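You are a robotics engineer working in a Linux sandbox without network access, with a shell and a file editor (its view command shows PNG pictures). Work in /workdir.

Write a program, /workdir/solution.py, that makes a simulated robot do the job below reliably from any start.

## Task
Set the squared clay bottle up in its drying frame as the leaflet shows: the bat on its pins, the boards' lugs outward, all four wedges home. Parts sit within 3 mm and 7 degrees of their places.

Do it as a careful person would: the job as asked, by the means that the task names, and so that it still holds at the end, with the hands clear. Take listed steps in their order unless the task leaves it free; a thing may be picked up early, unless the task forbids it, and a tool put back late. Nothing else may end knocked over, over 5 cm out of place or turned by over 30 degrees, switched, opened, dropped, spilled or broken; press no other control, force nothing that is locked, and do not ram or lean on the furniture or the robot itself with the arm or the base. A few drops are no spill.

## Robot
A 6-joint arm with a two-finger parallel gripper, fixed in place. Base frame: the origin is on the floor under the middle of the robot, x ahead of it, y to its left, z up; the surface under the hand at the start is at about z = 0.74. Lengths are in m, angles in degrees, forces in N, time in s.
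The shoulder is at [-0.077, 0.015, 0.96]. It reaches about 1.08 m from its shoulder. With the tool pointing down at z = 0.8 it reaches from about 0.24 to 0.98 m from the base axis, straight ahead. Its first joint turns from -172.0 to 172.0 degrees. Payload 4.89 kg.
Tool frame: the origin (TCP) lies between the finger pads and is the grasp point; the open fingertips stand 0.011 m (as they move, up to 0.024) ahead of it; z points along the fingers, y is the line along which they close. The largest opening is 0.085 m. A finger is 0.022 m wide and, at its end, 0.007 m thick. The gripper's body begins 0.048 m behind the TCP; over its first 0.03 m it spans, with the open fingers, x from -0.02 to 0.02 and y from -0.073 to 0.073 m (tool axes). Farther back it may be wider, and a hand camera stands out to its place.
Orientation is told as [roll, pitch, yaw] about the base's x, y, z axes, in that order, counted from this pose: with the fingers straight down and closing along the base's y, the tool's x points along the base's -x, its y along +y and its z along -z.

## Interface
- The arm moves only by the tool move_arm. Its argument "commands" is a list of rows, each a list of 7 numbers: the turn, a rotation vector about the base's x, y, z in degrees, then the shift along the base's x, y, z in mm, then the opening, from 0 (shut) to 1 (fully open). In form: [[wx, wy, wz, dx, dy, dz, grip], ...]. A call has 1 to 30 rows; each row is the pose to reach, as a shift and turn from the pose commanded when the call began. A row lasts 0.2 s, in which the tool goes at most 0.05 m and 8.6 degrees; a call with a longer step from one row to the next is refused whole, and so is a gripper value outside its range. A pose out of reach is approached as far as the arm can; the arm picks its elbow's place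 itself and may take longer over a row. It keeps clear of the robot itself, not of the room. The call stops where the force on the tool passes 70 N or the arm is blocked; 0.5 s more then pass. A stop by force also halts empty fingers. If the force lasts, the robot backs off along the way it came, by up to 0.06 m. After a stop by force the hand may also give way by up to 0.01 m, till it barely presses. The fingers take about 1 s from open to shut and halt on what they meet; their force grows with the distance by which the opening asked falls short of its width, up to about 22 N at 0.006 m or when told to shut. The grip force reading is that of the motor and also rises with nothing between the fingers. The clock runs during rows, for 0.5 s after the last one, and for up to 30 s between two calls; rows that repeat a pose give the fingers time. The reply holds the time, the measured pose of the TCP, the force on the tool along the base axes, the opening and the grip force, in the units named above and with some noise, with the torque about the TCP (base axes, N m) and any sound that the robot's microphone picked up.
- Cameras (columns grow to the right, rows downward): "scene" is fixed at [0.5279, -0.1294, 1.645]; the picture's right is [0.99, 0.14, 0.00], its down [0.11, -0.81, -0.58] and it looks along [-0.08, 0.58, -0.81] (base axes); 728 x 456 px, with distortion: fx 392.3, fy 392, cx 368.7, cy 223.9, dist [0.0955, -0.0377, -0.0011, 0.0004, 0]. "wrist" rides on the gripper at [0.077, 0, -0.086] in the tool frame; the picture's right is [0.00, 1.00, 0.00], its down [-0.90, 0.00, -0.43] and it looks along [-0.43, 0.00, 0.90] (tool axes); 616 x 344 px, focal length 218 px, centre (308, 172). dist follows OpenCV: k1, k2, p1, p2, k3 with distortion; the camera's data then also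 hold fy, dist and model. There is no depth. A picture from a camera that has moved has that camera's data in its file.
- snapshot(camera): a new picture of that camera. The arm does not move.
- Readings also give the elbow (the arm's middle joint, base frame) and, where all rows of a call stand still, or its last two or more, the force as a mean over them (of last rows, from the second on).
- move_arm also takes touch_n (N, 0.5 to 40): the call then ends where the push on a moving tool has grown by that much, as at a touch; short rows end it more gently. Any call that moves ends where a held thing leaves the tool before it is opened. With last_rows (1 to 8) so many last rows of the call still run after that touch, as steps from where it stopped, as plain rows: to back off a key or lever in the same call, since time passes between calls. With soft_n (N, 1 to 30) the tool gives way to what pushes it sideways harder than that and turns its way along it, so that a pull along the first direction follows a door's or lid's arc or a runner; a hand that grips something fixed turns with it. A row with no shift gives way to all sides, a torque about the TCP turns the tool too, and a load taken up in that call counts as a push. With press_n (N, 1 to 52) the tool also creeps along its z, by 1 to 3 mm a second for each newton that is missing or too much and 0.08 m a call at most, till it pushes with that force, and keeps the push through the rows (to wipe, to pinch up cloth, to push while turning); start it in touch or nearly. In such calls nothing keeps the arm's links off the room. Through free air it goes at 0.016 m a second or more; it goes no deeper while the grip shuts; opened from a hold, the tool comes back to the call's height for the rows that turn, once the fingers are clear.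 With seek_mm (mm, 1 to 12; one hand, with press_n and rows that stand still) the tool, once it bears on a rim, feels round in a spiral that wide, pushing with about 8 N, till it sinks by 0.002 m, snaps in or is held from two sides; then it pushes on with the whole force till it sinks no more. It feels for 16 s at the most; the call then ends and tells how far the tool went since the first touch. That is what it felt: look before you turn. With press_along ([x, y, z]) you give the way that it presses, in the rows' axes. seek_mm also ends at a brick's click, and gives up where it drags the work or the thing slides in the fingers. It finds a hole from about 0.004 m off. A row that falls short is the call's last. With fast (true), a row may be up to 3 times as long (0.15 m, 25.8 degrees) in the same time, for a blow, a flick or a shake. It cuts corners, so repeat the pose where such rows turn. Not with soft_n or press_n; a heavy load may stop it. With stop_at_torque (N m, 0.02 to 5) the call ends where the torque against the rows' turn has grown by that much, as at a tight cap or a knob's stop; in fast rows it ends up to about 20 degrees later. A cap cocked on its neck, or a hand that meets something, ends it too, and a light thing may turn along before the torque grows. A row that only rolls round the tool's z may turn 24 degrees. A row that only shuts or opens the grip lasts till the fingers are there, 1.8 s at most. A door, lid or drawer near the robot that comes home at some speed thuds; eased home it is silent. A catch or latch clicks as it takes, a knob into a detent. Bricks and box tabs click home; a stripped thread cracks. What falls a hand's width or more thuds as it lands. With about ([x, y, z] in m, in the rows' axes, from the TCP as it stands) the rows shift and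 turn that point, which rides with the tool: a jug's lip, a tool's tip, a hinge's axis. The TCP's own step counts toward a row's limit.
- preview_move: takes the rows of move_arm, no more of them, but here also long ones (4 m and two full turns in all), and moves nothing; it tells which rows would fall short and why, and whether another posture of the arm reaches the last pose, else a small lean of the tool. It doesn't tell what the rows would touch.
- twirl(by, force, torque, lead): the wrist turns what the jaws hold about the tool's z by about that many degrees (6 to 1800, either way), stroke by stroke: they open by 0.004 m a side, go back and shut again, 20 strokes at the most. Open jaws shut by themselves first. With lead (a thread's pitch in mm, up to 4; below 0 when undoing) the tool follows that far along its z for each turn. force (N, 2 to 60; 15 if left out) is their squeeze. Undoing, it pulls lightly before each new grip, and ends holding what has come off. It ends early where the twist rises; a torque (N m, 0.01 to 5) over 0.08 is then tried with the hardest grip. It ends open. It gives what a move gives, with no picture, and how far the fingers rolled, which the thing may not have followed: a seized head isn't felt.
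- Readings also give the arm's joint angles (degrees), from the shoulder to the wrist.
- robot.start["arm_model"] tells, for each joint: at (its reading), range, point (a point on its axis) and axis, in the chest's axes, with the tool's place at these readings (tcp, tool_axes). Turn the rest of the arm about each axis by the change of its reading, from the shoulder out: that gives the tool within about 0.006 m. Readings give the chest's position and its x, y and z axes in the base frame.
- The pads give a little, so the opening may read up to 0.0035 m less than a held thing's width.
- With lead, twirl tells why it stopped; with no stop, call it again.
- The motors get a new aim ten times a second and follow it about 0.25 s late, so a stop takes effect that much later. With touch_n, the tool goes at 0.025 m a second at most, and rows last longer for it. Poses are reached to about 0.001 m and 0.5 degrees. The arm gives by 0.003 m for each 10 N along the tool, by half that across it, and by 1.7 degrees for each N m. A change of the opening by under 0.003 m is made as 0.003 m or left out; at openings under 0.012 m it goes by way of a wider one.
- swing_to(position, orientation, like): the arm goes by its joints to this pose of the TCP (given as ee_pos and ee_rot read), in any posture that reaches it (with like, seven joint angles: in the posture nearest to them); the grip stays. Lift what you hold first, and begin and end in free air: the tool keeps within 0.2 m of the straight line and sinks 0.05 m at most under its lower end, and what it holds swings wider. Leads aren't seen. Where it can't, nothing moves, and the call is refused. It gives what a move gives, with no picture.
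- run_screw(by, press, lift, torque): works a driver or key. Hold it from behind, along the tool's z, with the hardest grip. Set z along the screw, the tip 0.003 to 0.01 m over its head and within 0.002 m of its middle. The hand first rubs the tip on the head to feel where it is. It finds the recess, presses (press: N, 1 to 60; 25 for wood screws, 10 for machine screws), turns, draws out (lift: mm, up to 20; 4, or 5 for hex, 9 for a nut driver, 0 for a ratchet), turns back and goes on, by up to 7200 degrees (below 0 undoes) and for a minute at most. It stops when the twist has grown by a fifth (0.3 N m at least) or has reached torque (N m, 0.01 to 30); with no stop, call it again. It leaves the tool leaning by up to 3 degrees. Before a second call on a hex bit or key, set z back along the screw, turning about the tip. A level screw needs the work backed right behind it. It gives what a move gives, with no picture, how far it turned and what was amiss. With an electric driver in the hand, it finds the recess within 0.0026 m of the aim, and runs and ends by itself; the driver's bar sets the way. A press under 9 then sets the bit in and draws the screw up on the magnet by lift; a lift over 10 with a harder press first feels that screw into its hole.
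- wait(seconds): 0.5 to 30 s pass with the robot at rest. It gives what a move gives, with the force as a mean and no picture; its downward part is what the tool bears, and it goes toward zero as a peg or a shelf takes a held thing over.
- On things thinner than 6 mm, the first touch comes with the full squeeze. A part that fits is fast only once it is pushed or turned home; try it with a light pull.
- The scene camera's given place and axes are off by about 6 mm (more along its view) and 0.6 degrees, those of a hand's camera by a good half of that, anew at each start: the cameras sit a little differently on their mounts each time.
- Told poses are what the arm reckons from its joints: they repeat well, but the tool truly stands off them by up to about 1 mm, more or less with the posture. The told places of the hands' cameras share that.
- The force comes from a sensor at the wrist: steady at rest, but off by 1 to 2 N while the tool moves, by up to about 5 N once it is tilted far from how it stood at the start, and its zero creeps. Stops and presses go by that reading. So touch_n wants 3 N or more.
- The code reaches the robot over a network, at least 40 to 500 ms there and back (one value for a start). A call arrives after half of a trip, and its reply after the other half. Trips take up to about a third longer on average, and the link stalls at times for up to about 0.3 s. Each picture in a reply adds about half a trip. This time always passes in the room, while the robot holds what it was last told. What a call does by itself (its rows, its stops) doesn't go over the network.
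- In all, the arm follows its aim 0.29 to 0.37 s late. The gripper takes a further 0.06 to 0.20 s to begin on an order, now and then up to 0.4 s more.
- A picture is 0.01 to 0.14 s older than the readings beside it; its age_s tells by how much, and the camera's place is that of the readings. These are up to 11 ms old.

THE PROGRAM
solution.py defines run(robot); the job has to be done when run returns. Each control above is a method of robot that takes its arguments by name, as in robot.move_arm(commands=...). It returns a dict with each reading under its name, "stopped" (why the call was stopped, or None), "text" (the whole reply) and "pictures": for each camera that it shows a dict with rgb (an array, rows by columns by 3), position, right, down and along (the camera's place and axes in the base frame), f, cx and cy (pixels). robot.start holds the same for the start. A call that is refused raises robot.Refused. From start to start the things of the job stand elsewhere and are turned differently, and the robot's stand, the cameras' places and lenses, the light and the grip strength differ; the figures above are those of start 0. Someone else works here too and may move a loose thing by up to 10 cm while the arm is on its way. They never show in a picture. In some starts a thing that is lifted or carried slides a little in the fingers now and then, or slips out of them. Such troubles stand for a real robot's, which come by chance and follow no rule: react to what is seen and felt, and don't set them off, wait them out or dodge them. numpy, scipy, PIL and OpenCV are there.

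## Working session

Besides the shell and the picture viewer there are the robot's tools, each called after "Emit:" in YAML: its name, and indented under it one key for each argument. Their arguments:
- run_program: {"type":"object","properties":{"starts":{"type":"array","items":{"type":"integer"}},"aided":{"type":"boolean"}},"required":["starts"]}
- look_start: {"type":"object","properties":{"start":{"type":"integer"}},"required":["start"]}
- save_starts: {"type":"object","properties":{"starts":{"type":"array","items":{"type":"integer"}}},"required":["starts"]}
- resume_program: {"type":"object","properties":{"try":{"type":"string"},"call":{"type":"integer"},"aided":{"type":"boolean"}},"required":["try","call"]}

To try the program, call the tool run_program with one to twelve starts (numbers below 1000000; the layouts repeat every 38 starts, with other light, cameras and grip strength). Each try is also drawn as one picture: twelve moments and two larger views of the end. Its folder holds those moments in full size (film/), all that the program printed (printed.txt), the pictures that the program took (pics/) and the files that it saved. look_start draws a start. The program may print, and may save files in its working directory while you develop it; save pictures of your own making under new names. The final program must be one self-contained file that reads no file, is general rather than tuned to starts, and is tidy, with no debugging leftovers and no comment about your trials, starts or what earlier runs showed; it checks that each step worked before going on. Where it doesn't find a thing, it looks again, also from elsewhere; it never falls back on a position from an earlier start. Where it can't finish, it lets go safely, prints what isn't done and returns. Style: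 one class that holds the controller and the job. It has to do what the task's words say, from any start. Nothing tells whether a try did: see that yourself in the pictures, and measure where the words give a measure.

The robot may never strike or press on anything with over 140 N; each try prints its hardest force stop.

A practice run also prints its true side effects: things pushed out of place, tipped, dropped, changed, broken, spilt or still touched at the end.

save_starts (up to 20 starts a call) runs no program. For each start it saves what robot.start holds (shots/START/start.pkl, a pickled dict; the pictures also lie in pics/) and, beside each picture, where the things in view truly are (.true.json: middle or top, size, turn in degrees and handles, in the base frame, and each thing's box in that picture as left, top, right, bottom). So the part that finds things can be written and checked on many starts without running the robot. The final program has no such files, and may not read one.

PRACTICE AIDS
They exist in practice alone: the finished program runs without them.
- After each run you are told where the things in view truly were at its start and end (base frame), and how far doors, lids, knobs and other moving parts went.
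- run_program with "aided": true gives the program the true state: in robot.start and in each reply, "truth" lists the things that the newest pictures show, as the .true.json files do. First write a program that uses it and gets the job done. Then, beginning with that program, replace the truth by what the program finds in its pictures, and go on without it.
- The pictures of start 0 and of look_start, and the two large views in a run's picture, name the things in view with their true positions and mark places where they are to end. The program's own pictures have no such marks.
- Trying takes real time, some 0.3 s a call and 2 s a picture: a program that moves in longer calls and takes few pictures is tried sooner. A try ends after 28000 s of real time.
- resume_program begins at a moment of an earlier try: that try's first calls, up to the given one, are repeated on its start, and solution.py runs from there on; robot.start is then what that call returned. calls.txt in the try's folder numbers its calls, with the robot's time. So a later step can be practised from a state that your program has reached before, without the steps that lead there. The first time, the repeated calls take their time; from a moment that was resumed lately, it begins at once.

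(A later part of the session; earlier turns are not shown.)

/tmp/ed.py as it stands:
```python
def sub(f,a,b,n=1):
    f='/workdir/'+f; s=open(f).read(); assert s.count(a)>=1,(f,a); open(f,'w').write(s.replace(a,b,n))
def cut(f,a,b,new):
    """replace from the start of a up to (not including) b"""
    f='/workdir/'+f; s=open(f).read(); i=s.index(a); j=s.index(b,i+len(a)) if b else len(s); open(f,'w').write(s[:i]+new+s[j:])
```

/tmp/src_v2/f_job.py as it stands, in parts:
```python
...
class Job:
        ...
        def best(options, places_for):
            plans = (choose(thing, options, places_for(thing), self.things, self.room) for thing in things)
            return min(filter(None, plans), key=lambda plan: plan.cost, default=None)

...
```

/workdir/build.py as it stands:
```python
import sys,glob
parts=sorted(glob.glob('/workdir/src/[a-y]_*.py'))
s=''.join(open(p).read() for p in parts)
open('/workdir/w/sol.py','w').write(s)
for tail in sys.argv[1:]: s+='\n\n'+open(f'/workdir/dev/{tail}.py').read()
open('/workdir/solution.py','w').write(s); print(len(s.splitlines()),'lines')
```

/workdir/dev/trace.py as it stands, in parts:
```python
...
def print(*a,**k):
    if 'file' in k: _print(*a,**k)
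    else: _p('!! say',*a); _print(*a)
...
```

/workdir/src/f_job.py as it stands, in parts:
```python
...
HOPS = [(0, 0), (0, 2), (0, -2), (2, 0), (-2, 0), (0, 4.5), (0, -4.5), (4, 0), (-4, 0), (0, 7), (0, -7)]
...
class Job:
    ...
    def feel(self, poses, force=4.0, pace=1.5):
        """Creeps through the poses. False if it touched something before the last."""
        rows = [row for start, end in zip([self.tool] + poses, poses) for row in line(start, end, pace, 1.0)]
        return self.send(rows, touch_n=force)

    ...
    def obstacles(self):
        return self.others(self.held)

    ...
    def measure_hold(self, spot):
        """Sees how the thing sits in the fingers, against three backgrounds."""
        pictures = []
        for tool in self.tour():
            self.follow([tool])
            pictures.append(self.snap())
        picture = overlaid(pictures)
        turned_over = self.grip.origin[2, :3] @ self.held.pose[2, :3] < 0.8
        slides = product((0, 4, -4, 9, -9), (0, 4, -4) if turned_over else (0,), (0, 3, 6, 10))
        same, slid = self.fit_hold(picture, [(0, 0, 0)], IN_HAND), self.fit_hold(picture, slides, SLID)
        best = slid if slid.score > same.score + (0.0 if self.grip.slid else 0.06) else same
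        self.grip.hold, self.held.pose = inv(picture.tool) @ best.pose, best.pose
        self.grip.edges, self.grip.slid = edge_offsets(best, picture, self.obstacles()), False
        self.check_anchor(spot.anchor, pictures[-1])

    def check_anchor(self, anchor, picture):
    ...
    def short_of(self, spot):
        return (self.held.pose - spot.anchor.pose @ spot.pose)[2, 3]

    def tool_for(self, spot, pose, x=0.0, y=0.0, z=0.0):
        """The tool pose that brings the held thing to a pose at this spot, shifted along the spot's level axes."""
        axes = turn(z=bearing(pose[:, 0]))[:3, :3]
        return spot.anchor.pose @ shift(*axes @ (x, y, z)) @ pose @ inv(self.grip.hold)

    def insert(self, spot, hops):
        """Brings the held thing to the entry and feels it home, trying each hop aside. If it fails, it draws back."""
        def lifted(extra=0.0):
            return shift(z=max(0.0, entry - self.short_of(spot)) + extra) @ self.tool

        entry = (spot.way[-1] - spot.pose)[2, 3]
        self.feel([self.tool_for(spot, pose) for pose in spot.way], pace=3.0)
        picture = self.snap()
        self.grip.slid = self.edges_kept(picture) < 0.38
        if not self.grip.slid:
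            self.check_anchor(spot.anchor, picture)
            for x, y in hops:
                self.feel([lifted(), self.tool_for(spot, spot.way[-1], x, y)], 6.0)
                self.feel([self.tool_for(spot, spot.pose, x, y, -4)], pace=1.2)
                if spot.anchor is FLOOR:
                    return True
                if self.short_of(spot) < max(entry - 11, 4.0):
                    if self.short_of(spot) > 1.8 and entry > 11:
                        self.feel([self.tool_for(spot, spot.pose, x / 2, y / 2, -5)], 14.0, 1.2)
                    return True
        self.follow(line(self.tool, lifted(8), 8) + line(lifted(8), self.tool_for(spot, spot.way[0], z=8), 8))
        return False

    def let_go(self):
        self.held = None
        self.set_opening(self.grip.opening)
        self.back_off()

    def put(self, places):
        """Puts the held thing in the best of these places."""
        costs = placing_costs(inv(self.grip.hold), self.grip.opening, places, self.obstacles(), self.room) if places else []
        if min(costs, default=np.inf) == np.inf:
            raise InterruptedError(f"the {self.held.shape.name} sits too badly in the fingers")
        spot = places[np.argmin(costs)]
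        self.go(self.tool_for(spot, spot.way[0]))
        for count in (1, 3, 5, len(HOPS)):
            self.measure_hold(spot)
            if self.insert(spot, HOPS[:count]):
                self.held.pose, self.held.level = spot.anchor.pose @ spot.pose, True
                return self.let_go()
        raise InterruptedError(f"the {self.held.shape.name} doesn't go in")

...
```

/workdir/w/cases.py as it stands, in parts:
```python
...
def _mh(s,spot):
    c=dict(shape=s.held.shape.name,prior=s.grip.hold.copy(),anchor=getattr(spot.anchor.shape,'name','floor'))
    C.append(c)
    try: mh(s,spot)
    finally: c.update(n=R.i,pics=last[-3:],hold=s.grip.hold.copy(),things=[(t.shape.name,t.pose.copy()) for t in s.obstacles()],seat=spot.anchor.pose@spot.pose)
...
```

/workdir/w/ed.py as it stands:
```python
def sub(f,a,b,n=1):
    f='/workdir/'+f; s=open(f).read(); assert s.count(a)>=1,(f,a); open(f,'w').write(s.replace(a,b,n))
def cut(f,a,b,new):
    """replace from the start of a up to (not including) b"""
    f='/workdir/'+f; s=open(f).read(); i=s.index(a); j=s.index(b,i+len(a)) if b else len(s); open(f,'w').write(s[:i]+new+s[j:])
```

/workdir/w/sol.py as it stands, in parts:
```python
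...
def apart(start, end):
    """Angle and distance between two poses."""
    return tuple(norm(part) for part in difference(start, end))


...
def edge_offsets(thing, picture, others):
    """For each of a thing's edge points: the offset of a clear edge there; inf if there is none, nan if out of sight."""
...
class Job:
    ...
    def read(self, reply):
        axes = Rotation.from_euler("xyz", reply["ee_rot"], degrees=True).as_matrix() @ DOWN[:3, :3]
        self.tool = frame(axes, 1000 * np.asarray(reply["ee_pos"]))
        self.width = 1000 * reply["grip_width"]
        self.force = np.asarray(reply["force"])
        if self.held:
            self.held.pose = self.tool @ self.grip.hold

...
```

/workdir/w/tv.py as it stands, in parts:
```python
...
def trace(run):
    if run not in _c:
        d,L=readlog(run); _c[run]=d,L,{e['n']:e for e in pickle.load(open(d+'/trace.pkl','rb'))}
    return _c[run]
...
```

View /workdir/w/m1.png

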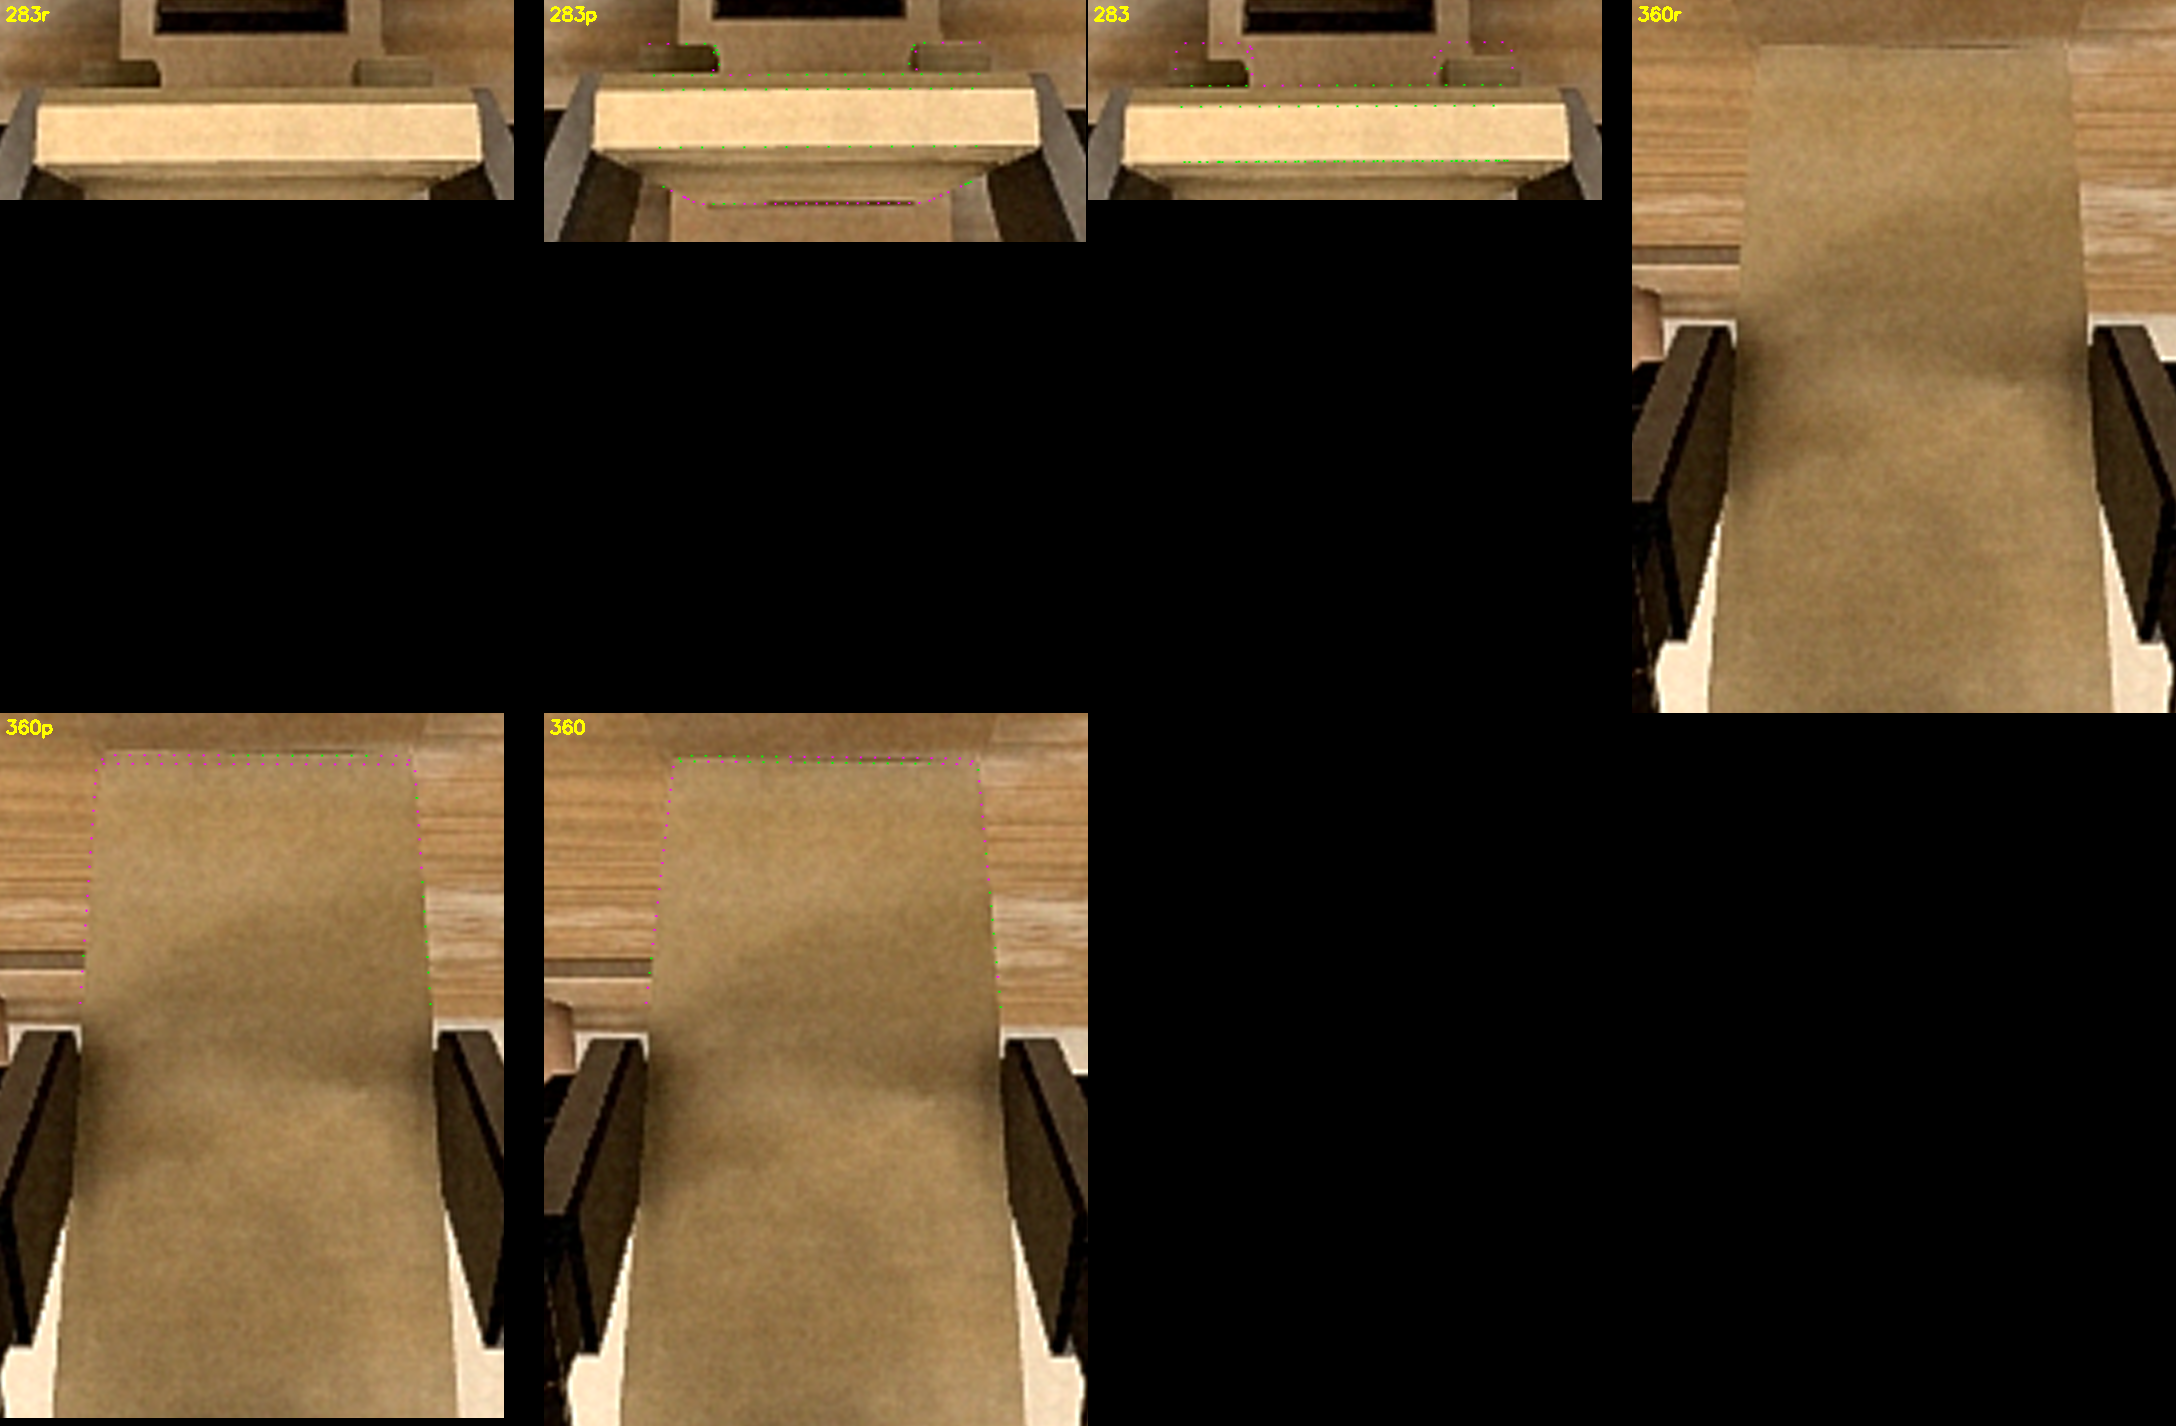

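```bash
cd /workdir; python - <<'E'
import glob,re
for f in sorted(glob.glob('runs/0[12]*/trace.txt')):
    if f<'runs/018': continue
    L=open(f).read().splitlines(); take=''
    for i,l in enumerate(L):
        if '] take ' in l: take=' '.join(l.split()[3:4]+l.split(' to ')[1].split(' grasp')[:1])+' '+l.split('grasp')[1][:22]
        if 'SLID' in l:
            nx=next((m for m in L[i+1:] if 'insert' in m or 'say' in m),'')
            print(f[5:16].strip('/t'),l.split()[0][1:],take,'|',re.sub(r'.*hold same ','',l).split(' chg')[0],'=>',' '.join(nx.split()[-5:]))
E
grep -c "hold same" runs/0{18,19,20,21,23,24}*/trace.txt | awk -F: '{s+=$2} END {print s}'
```

```text
018_start14 77 board board rack  (0.0 -11.8 114.1 | -1 | 0.49 slid 0.71 (-0.1 1.3 -1.2 | 0.9 0.1 -0.1) => rack 1 True short -0.3
018_start14 103 board bat  (0.0 4.0 113.9 | 127. | 0.40 slid 0.50 (-0.1 1.6 -0.7 | 0.9 -0.0 -0.2) => bat 1 True short 0.1
018_start14 136 board board rack  (0.0 -11.8 100.1 | -1 | 0.52 slid 0.63 (-0.0 1.1 -0.6 | 1.7 0.0 -0.3) => rack 1 True short -0.3
018_start14 163 board bat  (0.0 8.0 113.9 | 127. | 0.51 slid 0.59 (-0.8 3.5 -1.3 | 2.4 0.5 -0.4) => 1 False short 49.7 !!
018_start14 174 board bat  (0.0 8.0 113.9 | 127. | 0.49 slid 0.60 (0.3 -2.9 1.8 | -2.5 -0.2 0.5) => bat 3 True short 1.4
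018_start14 235 board board rack  (-2.4 -19.5 108.3 | - | 0.50 slid 0.67 (0.2 1.2 -0.8 | 0.1 -0.1 -0.6) => rack 1 True short 0.0
018_start14 318 board board rack  (0.0 -12.6 83.4 | -94 | 0.66 slid 0.80 (-2.1 -2.3 -3.1 | -1.9 1.6 0.6) => 1 False short 52.7 !!
018_start14 344 board board rack  (0.0 -12.6 83.4 | -94 | 0.72 slid 0.83 (-0.1 2.4 0.1 | 1.2 0.0 0.0) => rack 5 True short -2.3
018_start14 467 wedge collar  (0.0 13.0 27.5 | 127. | 0.50 slid 0.62 (-0.1 -2.2 -3.6 | 1.2 -0.2 -0.5) => collar 1 True short -2.9
018_start14 499 wedge collar  (0.0 13.0 27.5 | 127. | 0.57 slid 0.65 (0.1 -1.8 -3.0 | 0.7 0.1 0.3) => collar 1 True short -1.9
018_start14 533 wedge collar  (0.0 13.0 27.5 | 127. | 0.17 slid 0.68 (0.0 -1.3 -5.3 | 2.2 -0.4 -0.6) => collar 1 True short -1.8
018_start24 79 board board rack  (0.0 -11.8 100.1 | -1 | 0.48 slid 0.60 (-0.0 1.5 -0.7 | 2.4 0.1 -0.2) => rack 1 True short 0.1
018_start24 105 board bat  (0.0 4.0 113.9 | 127. | 0.48 slid 0.54 (-0.2 1.6 -1.2 | 1.3 0.1 -0.2) => 1 False short 49.8 !!
018_start24 116 board bat  (0.0 4.0 113.9 | 127. | 0.46 slid 0.55 (0.2 -1.7 1.6 | -1.6 -0.2 0.3) => bat 3 True short 1.1
018_start24 290 board bat  (0.0 14.1 112.9 | 117 | 0.66 slid 0.72 (0.1 0.5 0.6 | -0.4 -0.2 0.2) => bat 1 True short 1.3
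018_start24 358 board board rack  (0.0 -11.8 100.1 | -1 | 0.50 slid 0.62 (-0.0 1.4 -0.9 | 1.5 0.1 0.1) => rack 1 True short -0.2
018_start24 548 wedge collar  (0.0 13.0 27.5 | 127. | 0.62 slid 0.68 (0.0 -2.1 -3.2 | 1.5 0.0 0.2) => collar 1 True short -2.9
018_start30 79 board !! table  (0.0 -12.5 65.2 | -54 | 0.68 slid 0.83 (0.2 -8.4 0.4 | -4.8 -0.1 -0.1) => floor 1 True short 2.5
018_start30 105 board board rack  (0.0 -16.6 97.4 | -94 | 0.55 slid 0.61 (-0.2 0.5 -0.4 | 0.3 0.2 0.2) => rack 1 True short -0.7
018_start30 130 board bat  (0.0 4.0 113.9 | 127. | 0.53 slid 0.61 (-0.0 0.1 -0.4 | 0.1 0.0 -0.1) => bat 1 True short 1.0
018_start30 186 board board rack  (-2.4 -12.5 94.3 | -8 | 0.57 slid 0.74 (0.2 0.4 -0.5 | 0.1 -0.2 -1.1) => rack 1 True short -0.4
018_start30 213 board bat  (0.0 8.0 113.9 | 127. | 0.46 slid 0.53 (-0.1 3.5 -1.3 | 2.3 0.1 -0.1) => 1 False short 50.0 !!
018_start30 224 board bat  (0.0 8.0 113.9 | 127. | 0.45 slid 0.51 (-0.1 2.2 -1.5 | 2.0 0.0 -0.3) => 3 False short 50.6 !!
018_start30 239 board bat  (0.0 8.0 113.9 | 127. | 0.39 slid 0.55 (-0.7 -4.3 1.9 | -3.2 0.4 0.1) => bat 5 True short -0.2
018_start30 363 board board rack  (2.4 -19.5 64.3 | -82 | 0.57 slid 0.67 (0.1 0.4 -0.2 | 0.0 0.1 0.6) => rack 1 True short 0.3
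018_start30 487 wedge collar  (0.0 13.0 27.5 | 127. | 0.54 slid 0.61 (-0.0 -2.5 -3.6 | 0.8 -0.3 -0.7) => collar 1 True short -2.8
018_start30 519 wedge collar  (0.0 13.0 27.5 | 127. | 0.54 slid 0.61 (0.0 -2.7 -3.7 | 0.8 -0.1 -0.1) => collar 1 True short -2.8
018_start30 553 wedge collar  (0.0 13.0 27.5 | 127. | 0.55 slid 0.68 (-0.0 2.6 -5.3 | -1.5 -0.1 -0.1) => collar 1 True short -4.1
018_start6 111 board bat  (0.0 4.0 113.9 | 127. | 0.44 slid 0.54 (0.3 1.8 -0.1 | 0.9 -0.2 -0.1) => 1 False short 50.1 !!
018_start6 220 bottle bat  (0.0 0.0 147.1 | 90.0 | 0.53 slid 0.54 (-0.0 -0.2 -0.1 | -0.2 0.0 0.5) => 3 False short 25.5 !!
018_start6 318 board !! table  (0.0 -9.9 56.0 | -69. | 0.56 slid 0.72 (0.0 -13.2 1.0 | -7.9 0.0 0.3) => floor 1 True short 11.3
018_start6 467 wedge collar  (0.0 13.0 27.5 | 127. | 0.56 slid 0.68 (0.1 -2.6 -3.9 | 1.8 0.1 0.4) => collar 1 True short -3.8
018_start6 501 wedge collar  (0.0 13.0 27.5 | 127. | 0.61 slid 0.68 (-0.0 -0.6 -1.1 | 1.1 -0.1 -0.3) => collar 1 True short -1.2
019_start11 163 board bat  (0.0 11.1 113.7 | 122 | 0.22 slid 0.63 (-0.4 1.3 -6.4 | 0.8 0.4 1.4) => bat 1 True short 1.1
019_start11 278 board bat  (0.0 11.1 113.7 | 122 | 0.29 slid 0.40 (0.1 -1.4 -3.1 | -1.4 -0.1 -0.3) => bat 1 True short 1.6
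019_start11 465 wedge collar  (0.0 13.0 27.5 | 127. | 0.09 slid 0.70 (-0.5 0.3 -9.4 | 2.7 1.0 -0.0) => collar 1 True short 0.6
019_start4 405 board board rack  (0.0 18.8 100.1 | 100 | 0.60 slid 0.67 (0.5 -0.1 -2.8 | 0.4 -0.3 0.1) => rack 1 True short -1.4
019_start4 560 wedge collar  (0.0 13.0 27.5 | 127. | 0.30 slid 0.69 (0.1 -0.0 -1.9 | 0.5 0.2 0.7) => collar 1 True short 1.2
019_start9 254 board bat  (0.0 14.1 112.9 | 117 | 0.27 slid 0.72 (0.1 1.6 -5.7 | 0.7 -0.1 0.1) => bat 1 True short 1.0
019_start9 387 collar bat  (-46.6 67.0 26.5 | 12 | 0.52 slid 0.74 (-0.1 0.6 -2.1 | 2.3 0.0 -0.1) => bat 1 True short 1.4
019_start9 522 wedge collar  (0.0 13.0 27.5 | 127. | 0.25 slid 0.67 (-0.2 -0.2 -3.5 | 1.7 0.0 -0.7) => collar 1 True short 0.2
020_start10 252 board !! table  (2.4 -19.2 9.3 | -33. | 0.67 slid 0.73 (0.3 -1.8 0.2 | -0.9 -0.2 0.2) => floor 1 True short 2.8
020_start12 191 board bat  (0.0 14.1 112.9 | 117 | 0.31 slid 0.62 (-0.2 1.4 -3.7 | 0.9 0.2 0.1) => bat 1 True short 0.8
020_start12 462 wedge collar  (0.0 13.0 27.5 | 127. | 0.31 slid 0.51 (-0.1 -0.0 -3.0 | 1.8 0.1 -0.2) => collar 1 True short 0.9
020_start3 198 board board rack  (0.0 -11.8 100.1 | -1 | 0.28 slid 0.69 (-1.0 5.9 0.1 | 3.8 0.6 -0.4) => rack 1 True short 0.1
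020_start3 223 board !! table  (0.0 -12.3 43.2 | -39 | 0.23 slid 0.69 (1.5 -0.1 0.3 | 3.1 -1.6 -0.5) => floor 1 True short 7.8
020_start3 526 wedge collar  (0.0 13.0 27.5 | 127. | 0.37 slid 0.56 (-0.0 -0.2 -1.4 | 0.9 -0.1 -0.2) => collar 1 True short 1.6
021_start13 78 board bat  (0.0 4.0 113.9 | 127. | 0.44 slid 0.63 (-0.2 0.0 -4.2 | 0.2 0.1 -0.5) => bat 1 True short 1.4
021_start13 136 board bat  (0.0 14.1 112.9 | 117 | 0.30 slid 0.68 (-0.3 1.6 -3.6 | 0.7 0.2 0.3) => bat 1 True short 0.9
021_start16 78 board bat  (0.0 4.0 113.9 | 127. | 0.28 slid 0.60 (0.1 0.9 -7.0 | 0.6 -0.1 -0.7) => bat 1 True short 0.6
021_start16 221 bottle !! table  (0.0 15.4 64.1 | 78.0 | 0.17 slid 0.57 (0.2 -2.2 -4.7 | -1.8 -0.1 -0.4) => floor 1 True short 1.0
021_start16 304 board bat  (0.0 14.1 112.9 | 117 | 0.33 slid 0.74 (-0.0 0.6 -2.7 | 0.6 0.0 0.8) => bat 1 True short 1.1
021_start16 550 wedge collar  (0.0 13.0 27.5 | 127. | 0.51 slid 0.65 (0.0 -0.5 -1.6 | 0.7 0.1 0.2) => collar 1 True short 0.1
021_start17 76 board board rack  (0.0 -12.6 97.4 | -94 | 0.35 slid 0.71 (-0.6 3.4 -3.1 | 1.9 0.4 -0.8) => rack 1 True short -0.0
021_start17 159 board bat  (0.0 14.1 112.9 | 117 | 0.34 slid 0.61 (0.5 -3.3 -3.2 | -1.7 -0.3 0.0) => bat 1 True short 1.1
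021_start17 267 board bat  (0.0 14.1 112.9 | 117 | 0.32 slid 0.68 (1.6 -6.7 -4.2 | -3.5 -0.9 -0.1) => bat 1 True short 1.0
021_start17 414 wedge collar  (0.0 13.0 27.5 | 127. | 0.18 slid 0.59 (-0.1 0.2 -6.0 | 1.1 0.3 0.1) => collar 1 True short 0.9
021_start20 188 bottle bat  (0.0 0.0 147.1 | 46.6 | 0.37 slid 0.48 (1.7 -0.9 0.2 | -0.4 -0.8 1.1) => bat 1 True short 1.1
021_start20 220 board board rack  (0.0 17.4 102.3 | 107 | 0.42 slid 0.57 (-0.0 -2.8 0.2 | -2.0 0.0 0.9) => rack 1 True short 1.0
021_start20 401 wedge collar  (0.0 13.0 27.5 | 127. | 0.16 slid 0.47 (0.2 0.8 -5.5 | 2.7 -0.5 -0.2) => collar 1 True short 1.1
021_start21 102 board board rack  (0.0 -11.8 100.1 | -1 | 0.31 slid 0.68 (0.2 2.6 -3.6 | 3.9 -0.2 -0.5) => rack 1 True short 0.3
023_start13 99 board bat  (0.0 4.0 113.9 | 127. | 0.38 slid 0.69 (0.1 -0.1 -6.0 | 0.1 -0.0 0.8) => bat 1 True short 1.2
023_start13 315 board board rack  (0.0 18.8 100.1 | 100 | 0.31 slid 0.64 (-1.2 -6.3 -6.0 | -3.4 0.6 -0.6) => rack 1 True short 0.6
023_start13 501 wedge collar  (0.0 13.0 27.5 | 127. | 0.48 slid 0.71 (-0.0 0.9 -3.5 | 1.0 -0.1 -0.6) => collar 1 True short -0.7
023_start15 255 board board rack  (0.0 -18.8 114.1 | -1 | 0.52 slid 0.68 (0.1 1.2 -0.9 | 0.6 -0.1 0.5) => rack 1 True short 0.1
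023_start15 562 collar bat  (-46.6 67.0 26.5 | 12 | 0.33 slid 0.69 (0.6 0.8 -4.7 | 4.5 -1.4 0.1) => bat 1 True short 0.5
023_start15 649 wedge collar  (0.0 13.0 27.5 | 127. | 0.45 slid 0.67 (-0.1 0.9 -5.0 | 1.7 -0.2 -0.2) => collar 1 True short -0.6
023_start15 679 wedge wedge rack  (0.0 19.1 33.3 | 107. | 0.48 slid 0.65 (0.0 -1.3 -0.4 | -1.6 -0.0 -0.1) => rack 1 True short -4.0
023_start15 706 wedge collar  (0.0 13.0 27.5 | 127. | 0.05 slid 0.58 (-0.1 0.1 -10.7 | 2.7 -0.0 -0.4) => collar 1 True short 1.3
023_start15 738 wedge !! table  (0.0 27.1 10.9 | 78.0 | 0.49 slid 0.64 (0.0 -2.0 0.8 | -2.7 0.2 0.1) => floor 1 True short -1.1
023_start15 809 wedge wedge rack  (0.0 29.5 23.9 | 87.3 | 0.61 slid 0.76 (-0.1 -3.6 -0.2 | 1.6 -0.1 -0.3) => 1 False short 65.2 !!
023_start7 78 board board rack  (0.0 -11.8 100.1 | -1 | 0.23 slid 0.71 (-1.3 6.8 -0.0 | 4.5 0.9 0.0) => rack 1 True short 0.1
023_start7 224 board board rack  (0.0 -12.7 94.4 | -87 | 0.25 slid 0.77 (5.0 7.2 0.4 | 4.3 -3.3 1.5) => rack 1 True short 1.3
023_start7 306 board board rack  (0.0 -12.7 94.4 | -87 | 0.30 slid 0.77 (0.8 2.0 -4.0 | 1.1 -0.5 0.3) => rack 1 True short 1.2
023_start7 433 wedge collar  (0.0 13.0 27.5 | 127. | 0.07 slid 0.40 (-0.4 1.3 -8.8 | 1.9 0.5 -0.6) => collar 1 True short 2.2
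024_start26 257 board !! table  (0.0 -12.5 79.2 | -54 | 0.55 slid 0.71 (0.6 -6.7 0.1 | -4.2 -0.3 -1.2) => floor 1 True short 0.6
024_start26 283 board board rack  (0.0 -11.8 100.1 | -1 | 0.57 slid 0.67 (-0.0 14.1 -5.5 | 6.6 0.0 -0.1) => 1 False short 53.4 !!
024_start26 360 board board rack  (0.0 -18.8 70.1 | -10 | 0.33 slid 0.41 (0.0 6.1 -4.0 | 9.5 0.0 0.1) => 1 False short 52.7 !!
024_start26 450 board !! table  (0.0 -12.3 43.2 | -39 | 0.44 slid 0.56 (-0.3 5.0 1.2 | 3.9 0.2 0.7) => floor 1 True short 2.8
024_start27 111 board board rack  (0.0 -11.8 100.1 | -1 | 0.29 slid 0.64 (-0.1 0.4 -5.3 | 0.3 0.1 -0.1) => rack 1 True short 0.4
024_start27 312 board bat  (0.0 14.1 112.9 | 117 | 0.30 slid 0.65 (-0.1 0.9 -6.5 | 0.7 0.2 0.8) => bat 1 True short 1.1
024_start27 476 wedge collar  (0.0 13.0 27.5 | 127. | 0.45 slid 0.70 (0.0 1.1 -4.1 | 1.2 0.1 0.3) => collar 1 True short -0.3
024_start28 136 board board rack  (0.0 -11.8 114.1 | -1 | 0.56 slid 0.67 (0.1 1.9 -2.8 | 1.2 -0.1 -0.4) => rack 1 True short -2.4
024_start7 136 board board rack  (0.0 -12.7 80.4 | -87 | 0.36 slid 0.77 (-1.4 6.4 -1.1 | 4.2 1.1 -2.2) => 1 False short 52.3 !!
024_start7 175 board bat  (0.0 14.1 112.9 | 117 | 0.23 slid 0.63 (-0.1 1.9 -8.2 | 0.9 0.1 0.2) => bat 1 True short 0.9
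024_start7 325 board bat  (0.0 14.1 112.9 | 117 | 0.30 slid 0.68 (-0.6 -5.1 -0.7 | -3.0 0.2 -0.8) => bat 1 True short 1.2
024_start7 498 wedge collar  (0.0 13.0 27.5 | 127. | 0.26 slid 0.64 (-0.0 0.0 -2.9 | 0.4 -0.1 -0.4) => collar 3 True short 0.7
527
```

```bash
cd /workdir; python - <<'E'
import sys; sys.path.insert(0,'w')
from ed import *
f='src/f_job.py'
sub(f,'''        """Sees how the thing sits in the fingers, against three backgrounds."""
''','''        """Sees how the thing sits in the fingers, against three backgrounds.
        Gives each likely hold with the edges that go with it: two if it is not clear whether the thing has slid."""
''')
sub(f,'''        best = slid if slid.score > same.score + (0.0 if self.grip.slid else 0.06) else same
        self.grip.hold, self.held.pose = inv(picture.tool) @ best.pose, best.pose
        self.grip.edges, self.grip.slid = edge_offsets(best, picture, self.obstacles()), False
        self.check_anchor(spot.anchor, pictures[-1])
''','''        gain = slid.score - same.score - 0.02 * max(0.0, apart(same.pose, slid.pose)[0] - 3)
        likely = [slid, same] if gain > (0.0 if self.grip.slid else 0.06) else [same]
        self.grip.hold, self.held.pose = inv(picture.tool) @ likely[0].pose, likely[0].pose
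        self.check_anchor(spot.anchor, pictures[-1])
        return [(inv(picture.tool) @ fitted.pose, edge_offsets(fitted, picture, self.obstacles()))
                for fitted in likely[:2 if gain < 0.14 else 1]]
''')
sub(f,'''                        self.feel([self.tool_for(spot, spot.pose, x / 2, y / 2, -5)], 14.0, 1.2)
                    return True
''','''                        self.feel([self.tool_for(spot, spot.pose, x / 2, y / 2, -5)], 14.0, 1.2)
                    if self.short_of(spot) < 6:
                        return True
''')
sub(f,'''            self.measure_hold(spot)
            if self.insert(spot, HOPS[:count]):
                self.held.pose, self.held.level = spot.anchor.pose @ spot.pose, True
                return self.let_go()
''','''            for hold, edges in self.measure_hold(spot):
                self.grip.hold, self.grip.edges = hold, edges
                if self.insert(spot, HOPS[:count]):
                    self.held.pose, self.held.level = spot.anchor.pose @ spot.pose, True
                    return self.let_go()
''')
E
grep -h -B4 "insert.*False" runs/0{19,20,21,23,24}*/trace.txt | grep -v "^--" | cut -c1-150 | grep -v "^\[[0-9]* t[0-9]*\]   there" | head -150
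```

```text
[99 t238]   hold same 0.51 slid 0.54 (0.1 -0.1 -1.7 | -0.3 -0.1 -0.3) chg (-1.9 -0.4 0.0 | -0.2 1.0 -0.3) w54.0 
[101 t242]   kept 0.96 of 81 
[103 t246]   feel () left 22.4 !!
[104 t248]   insert bat 1 False short 50.1 !!
[112 t258]   kept 0.92 of 82 
[114 t262]   feel () left 22.2 !!
[116 t265]   feel () left 23.8 !!
[118 t269]   feel () left 22.1 !!
[119 t271]   insert bat 3 False short 49.9 !!
[809 t1808]   hold same 0.61 slid 0.76 (-0.1 -3.6 -0.2 | 1.6 -0.1 -0.3) chg (0.1 -3.6 -0.3 | 1.6 -0.4 -0.2) w28.0 !! SLID
[811 t1812]   kept 0.98 of 111 
[813 t1816]   feel () left 34.7 !!
[814 t1817]   insert wedge rack 1 False short 65.2 !!
[283 t636]   hold same 0.57 slid 0.67 (-0.0 14.1 -5.5 | 6.6 0.0 -0.1) chg (-0.4 14.3 -5.5 | 6.7 0.2 -0.0) w54.0 !! SLID
[285 t640]   kept 1.00 of 91 
[287 t645]   feel () left 15.5 !!
[288 t647]   insert board rack 1 False short 53.4 !!
[296 t657]   kept 0.99 of 93 
[298 t662]   feel () left 15.6 !!
[300 t669]   feel () left 15.7 !!
[302 t675]   feel () left 15.9 !!
[303 t676]   insert board rack 3 False short 52.4 !!
[360 t811]   hold same 0.33 slid 0.41 (0.0 6.1 -4.0 | 9.5 0.0 0.1) chg (-0.6 6.1 -4.1 | 9.5 0.5 0.0) w54.0 !! SLID
[362 t816]   kept 0.66 of 70 
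[364 t821]   feel () left 17.4 !!
[365 t822]   insert board rack 1 False short 52.7 !!
[373 t832]   kept 0.88 of 78 
[375 t837]   feel () left 17.0 !!
[377 t843]   feel () left 16.8 !!
[379 t849]   feel () left 17.6 !!
[380 t851]   insert board rack 3 False short 52.5 !!
[392 t872]   feel () left 16.6 !!
[394 t878]   feel () left 17.6 !!
[396 t883]   feel () left 16.9 !!
[398 t889]   feel () left 17.0 !!
[399 t891]   insert board rack 5 False short 53.2 !!
[136 t322]   hold same 0.36 slid 0.77 (-1.4 6.4 -1.1 | 4.2 1.1 -2.2) chg (-0.1 6.5 -1.0 | 4.2 0.0 0.0) w53.9 !! SLID
[138 t327]   kept 0.77 of 102 
[140 t331]   feel () left 22.1 !!
[141 t332]   insert board rack 1 False short 52.3 !!
[489 t1096]   hold same 0.59 slid 0.60 (0.0 -0.3 -0.6 | 0.2 0.0 0.1) chg (-0.1 0.0 -0.1 | 0.0 0.2 -0.1) w28.0 
[491 t1100]   kept 0.19 of 70 !!
[492 t1101]   insert collar 1 False short 69.7 !!
```

```bash
cd /workdir; sed -i 's/    try: mh(s,spot)/    try: return mh(s,spot)/' w/cases.py; python build.py log trace; df -h /workdir | tail -1; du -sh runs
```

```text
1902 lines
/dev/vda        252G  4.2G   77G   6% /
2.7G	runs
```

Emit:
run_program:
  starts: [29,31,32,33,34,35]

```text
start 29: the program ran to its end; ended at 1175 s after 566 calls; force stops 0; side effects: none; picture: runs/025_start29/film.png
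truly, at the start (base frame, m): slotted bat middle [0.411, 0.694, 0.783], turned -13.0 degrees; squared clay bottle middle [0.415, 0.354, 0.815], turned -59.0 degrees; wooden collar middle [0.6, 0.341, 0.748], turned 133.0 degrees; drying board middle [0.874, 0.376, 0.746], turned -28.0 degrees; drying board middle [0.908, 0.284, 0.749], turned 158.0 degrees; drying board middle [0.642, 0.534, 0.746], turned -63.0 degrees; drying board middle [0.857, 0.158, 0.746], turned -69.0 degrees; red wedge middle [0.139, 0.693, 0.777], turned -16.0 degrees; red wedge middle [0.152, 0.739, 0.777], turned -16.0 degrees; red wedge middle [0.166, 0.785, 0.777], turned -16.0 degrees; red wedge middle [0.179, 0.831, 0.777], turned -16.0 degrees; board rack middle [0.76, 0.258, 0.753], turned -45.0 degrees
truly, at the end (base frame, m): slotted bat middle [0.481, 0.48, 0.798], turned -45.0 degrees; squared clay bottle middle [0.481, 0.48, 0.887], turned 45.0 degrees; wooden collar middle [0.482, 0.481, 0.894], turned 135.0 degrees; drying board middle [0.455, 0.453, 0.852], turned -45.0 degrees; drying board middle [0.454, 0.507, 0.852], turned -135.0 degrees; drying board middle [0.508, 0.454, 0.852], turned 45.0 degrees; drying board middle [0.508, 0.506, 0.852], turned 135.0 degrees; red wedge middle [0.513, 0.512, 0.895], turned 135.0 degrees; red wedge middle [0.45, 0.448, 0.895], turned -45.0 degrees; red wedge middle [0.449, 0.514, 0.895], turned -135.0 degrees; red wedge middle [0.514, 0.449, 0.895], turned 45.0 degrees; bat rest middle [0.411, 0.694, 0.755], turned -38.0 degrees
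Trying again: the board has been moved.
Trying again: a board is not where it was.
Trying again: the board slipped out of the fingers.
The drying frame is set up.

start 31: the program ran to its end; ended at 1047 s after 493 calls; force stops 0; side effects: none; picture: runs/025_start31/film.png
truly, at the start (base frame, m): slotted bat middle [0.262, 0.663, 0.783], turned -28.0 degrees; squared clay bottle middle [0.536, 0.392, 0.815], turned 41.0 degrees; wooden collar middle [0.748, 0.566, 0.748], turned -121.0 degrees; drying board middle [0.797, 0.207, 0.746], turned -51.0 degrees; drying board middle [0.543, 0.129, 0.746], turned 64.0 degrees; drying board middle [0.347, 0.338, 0.746], turned 49.0 degrees; drying board middle [0.554, 0.289, 0.746], turned -45.0 degrees; red wedge middle [0.116, 0.771, 0.777], turned -38.0 degrees; red wedge middle [0.145, 0.808, 0.777], turned -38.0 degrees; red wedge middle [0.175, 0.846, 0.777], turned -38.0 degrees; red wedge middle [0.204, 0.884, 0.777], turned -38.0 degrees; board rack middle [0.725, 0.294, 0.753], turned -45.0 degrees
truly, at the end (base frame, m): slotted bat middle [0.446, 0.516, 0.798], turned -45.0 degrees; squared clay bottle middle [0.446, 0.517, 0.887], turned 136.0 degrees; wooden collar middle [0.446, 0.516, 0.894], turned 135.0 degrees; drying board middle [0.472, 0.489, 0.852], turned 45.0 degrees; drying board middle [0.472, 0.543, 0.852], turned 135.0 degrees; drying board middle [0.42, 0.543, 0.852], turned -135.0 degrees; drying board middle [0.419, 0.489, 0.852], turned -45.0 degrees; red wedge middle [0.478, 0.549, 0.895], turned 135.0 degrees; red wedge middle [0.415, 0.549, 0.895], turned -135.0 degrees; red wedge middle [0.414, 0.484, 0.895], turned -45.0 degrees; red wedge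 middle [0.478, 0.484, 0.895], turned 45.0 degrees; leaflet middle [0.545, 0.816, 0.873], turned -44.0 degrees; bat rest middle [0.262, 0.663, 0.755], turned -53.0 degrees
The drying frame is set up.

start 32: the program ran to its end; ended at 983 s after 340 calls; force stops 0; side effects: df board rack tipped; df board rack was pushed out of place; picture: runs/025_start32/film.png
truly, at the start (base frame, m): slotted bat middle [0.4, 0.607, 0.783], turned -38.0 degrees; squared clay bottle middle [0.537, 0.201, 0.815], turned 31.0 degrees; wooden collar middle [0.636, 0.332, 0.748], turned 161.0 degrees; drying board middle [0.754, 0.411, 0.752], turned 129.0 degrees; drying board middle [0.901, 0.29, 0.746], turned -26.0 degrees; drying board middle [0.766, 0.013, 0.746], turned -81.0 degrees; drying board middle [0.832, 0.107, 0.746], turned 124.0 degrees; red wedge middle [0.129, 0.655, 0.777], turned -44.0 degrees; red wedge middle [0.162, 0.69, 0.777], turned -44.0 degrees; red wedge middle [0.195, 0.724, 0.777], turned -44.0 degrees; red wedge middle [0.228, 0.759, 0.777], turned -44.0 degrees
truly, at the end (base frame, m): slotted bat middle [0.481, 0.41, 0.798], turned -45.0 degrees; squared clay bottle middle [0.537, 0.201, 0.815], turned 31.0 degrees; wooden collar middle [0.636, 0.332, 0.748], turned 161.0 degrees; drying board middle [0.535, 0.069, 0.748], turned -98.0 degrees; drying board middle [0.507, 0.437, 0.852], turned 135.0 degrees; drying board middle [0.812, 0.057, 0.756], turned 129.0 degrees; drying board middle [0.847, 0.135, 0.746], turned 130.0 degrees; red wedge middle [0.195, 0.724, 0.777], turned -44.0 degrees; red wedge middle [0.228, 0.759, 0.777], turned -44.0 degrees; leaflet middle [0.682, 0.781, 0.873], turned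 -49.0 degrees; bat rest middle [0.4, 0.607, 0.755], turned -63.0 degrees
Trying again: a board rack is not where it was.
Trying again: a board rack is not where it was.
Trying again: a board is not where it was.
Giving up: I can't find every board. Not done: board 2, bottle, board 3, board 4, collar, wedge 1, wedge 2, wedge 3, wedge 4.

start 33: the program ran to its end; ended at 1145 s after 515 calls; force stops 0; side effects: none; picture: runs/025_start33/film.png
truly, at the start (base frame, m): slotted bat middle [0.296, 0.752, 0.783], turned -18.0 degrees; squared clay bottle middle [0.351, 0.286, 0.815], turned -104.0 degrees; wooden collar middle [0.566, 0.548, 0.748], turned -133.0 degrees; drying board middle [0.73, 0.48, 0.746], turned -102.0 degrees; drying board middle [0.613, 0.119, 0.746], turned 121.0 degrees; drying board middle [0.464, 0.226, 0.746], turned 7.0 degrees; drying board middle [0.61, 0.406, 0.746], turned -34.0 degrees; red wedge middle [0.037, 0.796, 0.777], turned -55.0 degrees; red wedge middle [0.076, 0.823, 0.777], turned -55.0 degrees; red wedge middle [0.116, 0.85, 0.777], turned -55.0 degrees; red wedge middle [0.155, 0.878, 0.777], turned -55.0 degrees; board rack middle [0.654, 0.294, 0.753], turned -45.0 degrees
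truly, at the end (base frame, m): slotted bat middle [0.375, 0.517, 0.798], turned -45.0 degrees; squared clay bottle middle [0.375, 0.517, 0.887], turned -46.0 degrees; wooden collar middle [0.374, 0.517, 0.894], turned -45.0 degrees; drying board middle [0.348, 0.544, 0.852], turned -136.0 degrees; drying board middle [0.348, 0.49, 0.852], turned -45.0 degrees; drying board middle [0.401, 0.543, 0.852], turned 135.0 degrees; drying board middle [0.401, 0.49, 0.852], turned 44.0 degrees; red wedge middle [0.342, 0.485, 0.895], turned -45.0 degrees; red wedge middle [0.406, 0.484, 0.895], turned 44.0 degrees; red wedge middle [0.406, 0.548, 0.895], turned 135.0 degrees; red wedge middle [0.343, 0.549, 0.895], turned -136.0 degrees; bat rest middle [0.296, 0.752, 0.755], turned -43.0 degrees
The drying frame is set up.

start 34: the program ran to its end; ended at 1072 s after 515 calls; force stops 0; side effects: none; picture: runs/025_start34/film.png
truly, at the start (base frame, m): slotted bat middle [0.271, 0.709, 0.783], turned 1.0 degrees; squared clay bottle middle [0.508, 0.358, 0.815], turned 29.0 degrees; wooden collar middle [0.603, 0.49, 0.748], turned -40.0 degrees; drying board middle [0.757, 0.249, 0.746], turned -48.0 degrees; drying board middle [0.616, 0.167, 0.746], turned -80.0 degrees; drying board middle [0.29, 0.373, 0.746], turned 31.0 degrees; drying board middle [0.5, 0.157, 0.746], turned 13.0 degrees; red wedge middle [0.047, 0.793, 0.777], turned -57.0 degrees; red wedge middle [0.087, 0.819, 0.777], turned -57.0 degrees; red wedge middle [0.127, 0.846, 0.777], turned -57.0 degrees; red wedge middle [0.167, 0.872, 0.777], turned -57.0 degrees; board rack middle [0.654, 0.293, 0.753], turned -45.0 degrees
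truly, at the end (base frame, m): slotted bat middle [0.376, 0.516, 0.798], turned -45.0 degrees; squared clay bottle middle [0.376, 0.516, 0.887], turned 135.0 degrees; wooden collar middle [0.376, 0.516, 0.894], turned -135.0 degrees; drying board middle [0.402, 0.49, 0.852], turned 45.0 degrees; drying board middle [0.349, 0.543, 0.852], turned -136.0 degrees; drying board middle [0.403, 0.543, 0.852], turned 134.0 degrees; drying board middle [0.35, 0.49, 0.852], turned -45.0 degrees; red wedge middle [0.408, 0.548, 0.895], turned 134.0 degrees; red wedge middle [0.344, 0.549, 0.895], turned -136.0 degrees; red wedge middle [0.344, 0.485, 0.895], turned -45.0 degrees; red wedge middle [0.407, 0.484, 0.895], turned 44.0 degrees; bat rest middle [0.271, 0.709, 0.755], turned -24.0 degrees
Trying again: the collar has been moved.
Trying again: a collar is not where it was.
The drying frame is set up.

start 35: the program ran to its end; ended at 636 s after 281 calls; force stops 0; side effects: none; picture: runs/025_start35/film.png
truly, at the start (base frame, m): slotted bat middle [0.287, 0.648, 0.783], turned 0.0 degrees; squared clay bottle middle [0.388, 0.32, 0.815], turned 127.0 degrees; wooden collar middle [0.603, 0.503, 0.748], turned -131.0 degrees; drying board middle [0.375, 0.178, 0.746], turned -31.0 degrees; drying board middle [0.553, 0.297, 0.746], turned -37.0 degrees; drying board middle [0.769, 0.062, 0.749], turned -169.0 degrees; drying board middle [0.769, 0.392, 0.746], turned 50.0 degrees; red wedge middle [0.12, 0.752, 0.777], turned -33.0 degrees; red wedge middle [0.146, 0.792, 0.777], turned -33.0 degrees; red wedge middle [0.172, 0.832, 0.777], turned -33.0 degrees; red wedge middle [0.199, 0.871, 0.777], turned -33.0 degrees;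 board rack middle [0.689, 0.258, 0.753], turned -45.0 degrees
truly, at the end (base frame, m): slotted bat middle [0.41, 0.481, 0.798], turned -45.0 degrees; squared clay bottle middle [0.41, 0.481, 0.887], turned -135.0 degrees; wooden collar middle [0.603, 0.503, 0.748], turned -131.0 degrees; drying board middle [0.375, 0.178, 0.746], turned -31.0 degrees; drying board middle [0.437, 0.507, 0.852], turned 135.0 degrees; drying board middle [0.383, 0.507, 0.852], turned -136.0 degrees; drying board middle [0.383, 0.454, 0.852], turned -45.0 degrees; red wedge middle [0.12, 0.752, 0.777], turned -33.0 degrees; red wedge middle [0.146, 0.792, 0.777], turned -33.0 degrees; red wedge middle [0.172, 0.832, 0.777], turned -33.0 degrees; red wedge middle [0.199, 0.871, 0.777], turned -33.0 degrees
Trying again: a board is not where it was.
Trying again: a board is not where it was.
Trying again: a board is not where it was.
Trying again: a board is not where it was.
Trying again: a board is not where it was.
Trying again: a board is not where it was.
Trying again: a board is not where it was.
Trying again: a board is not where it was.
Giving up: a board is not where it was. Not done: board 4, collar, wedge 1, wedge 2, wedge 3, wedge 4.
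```

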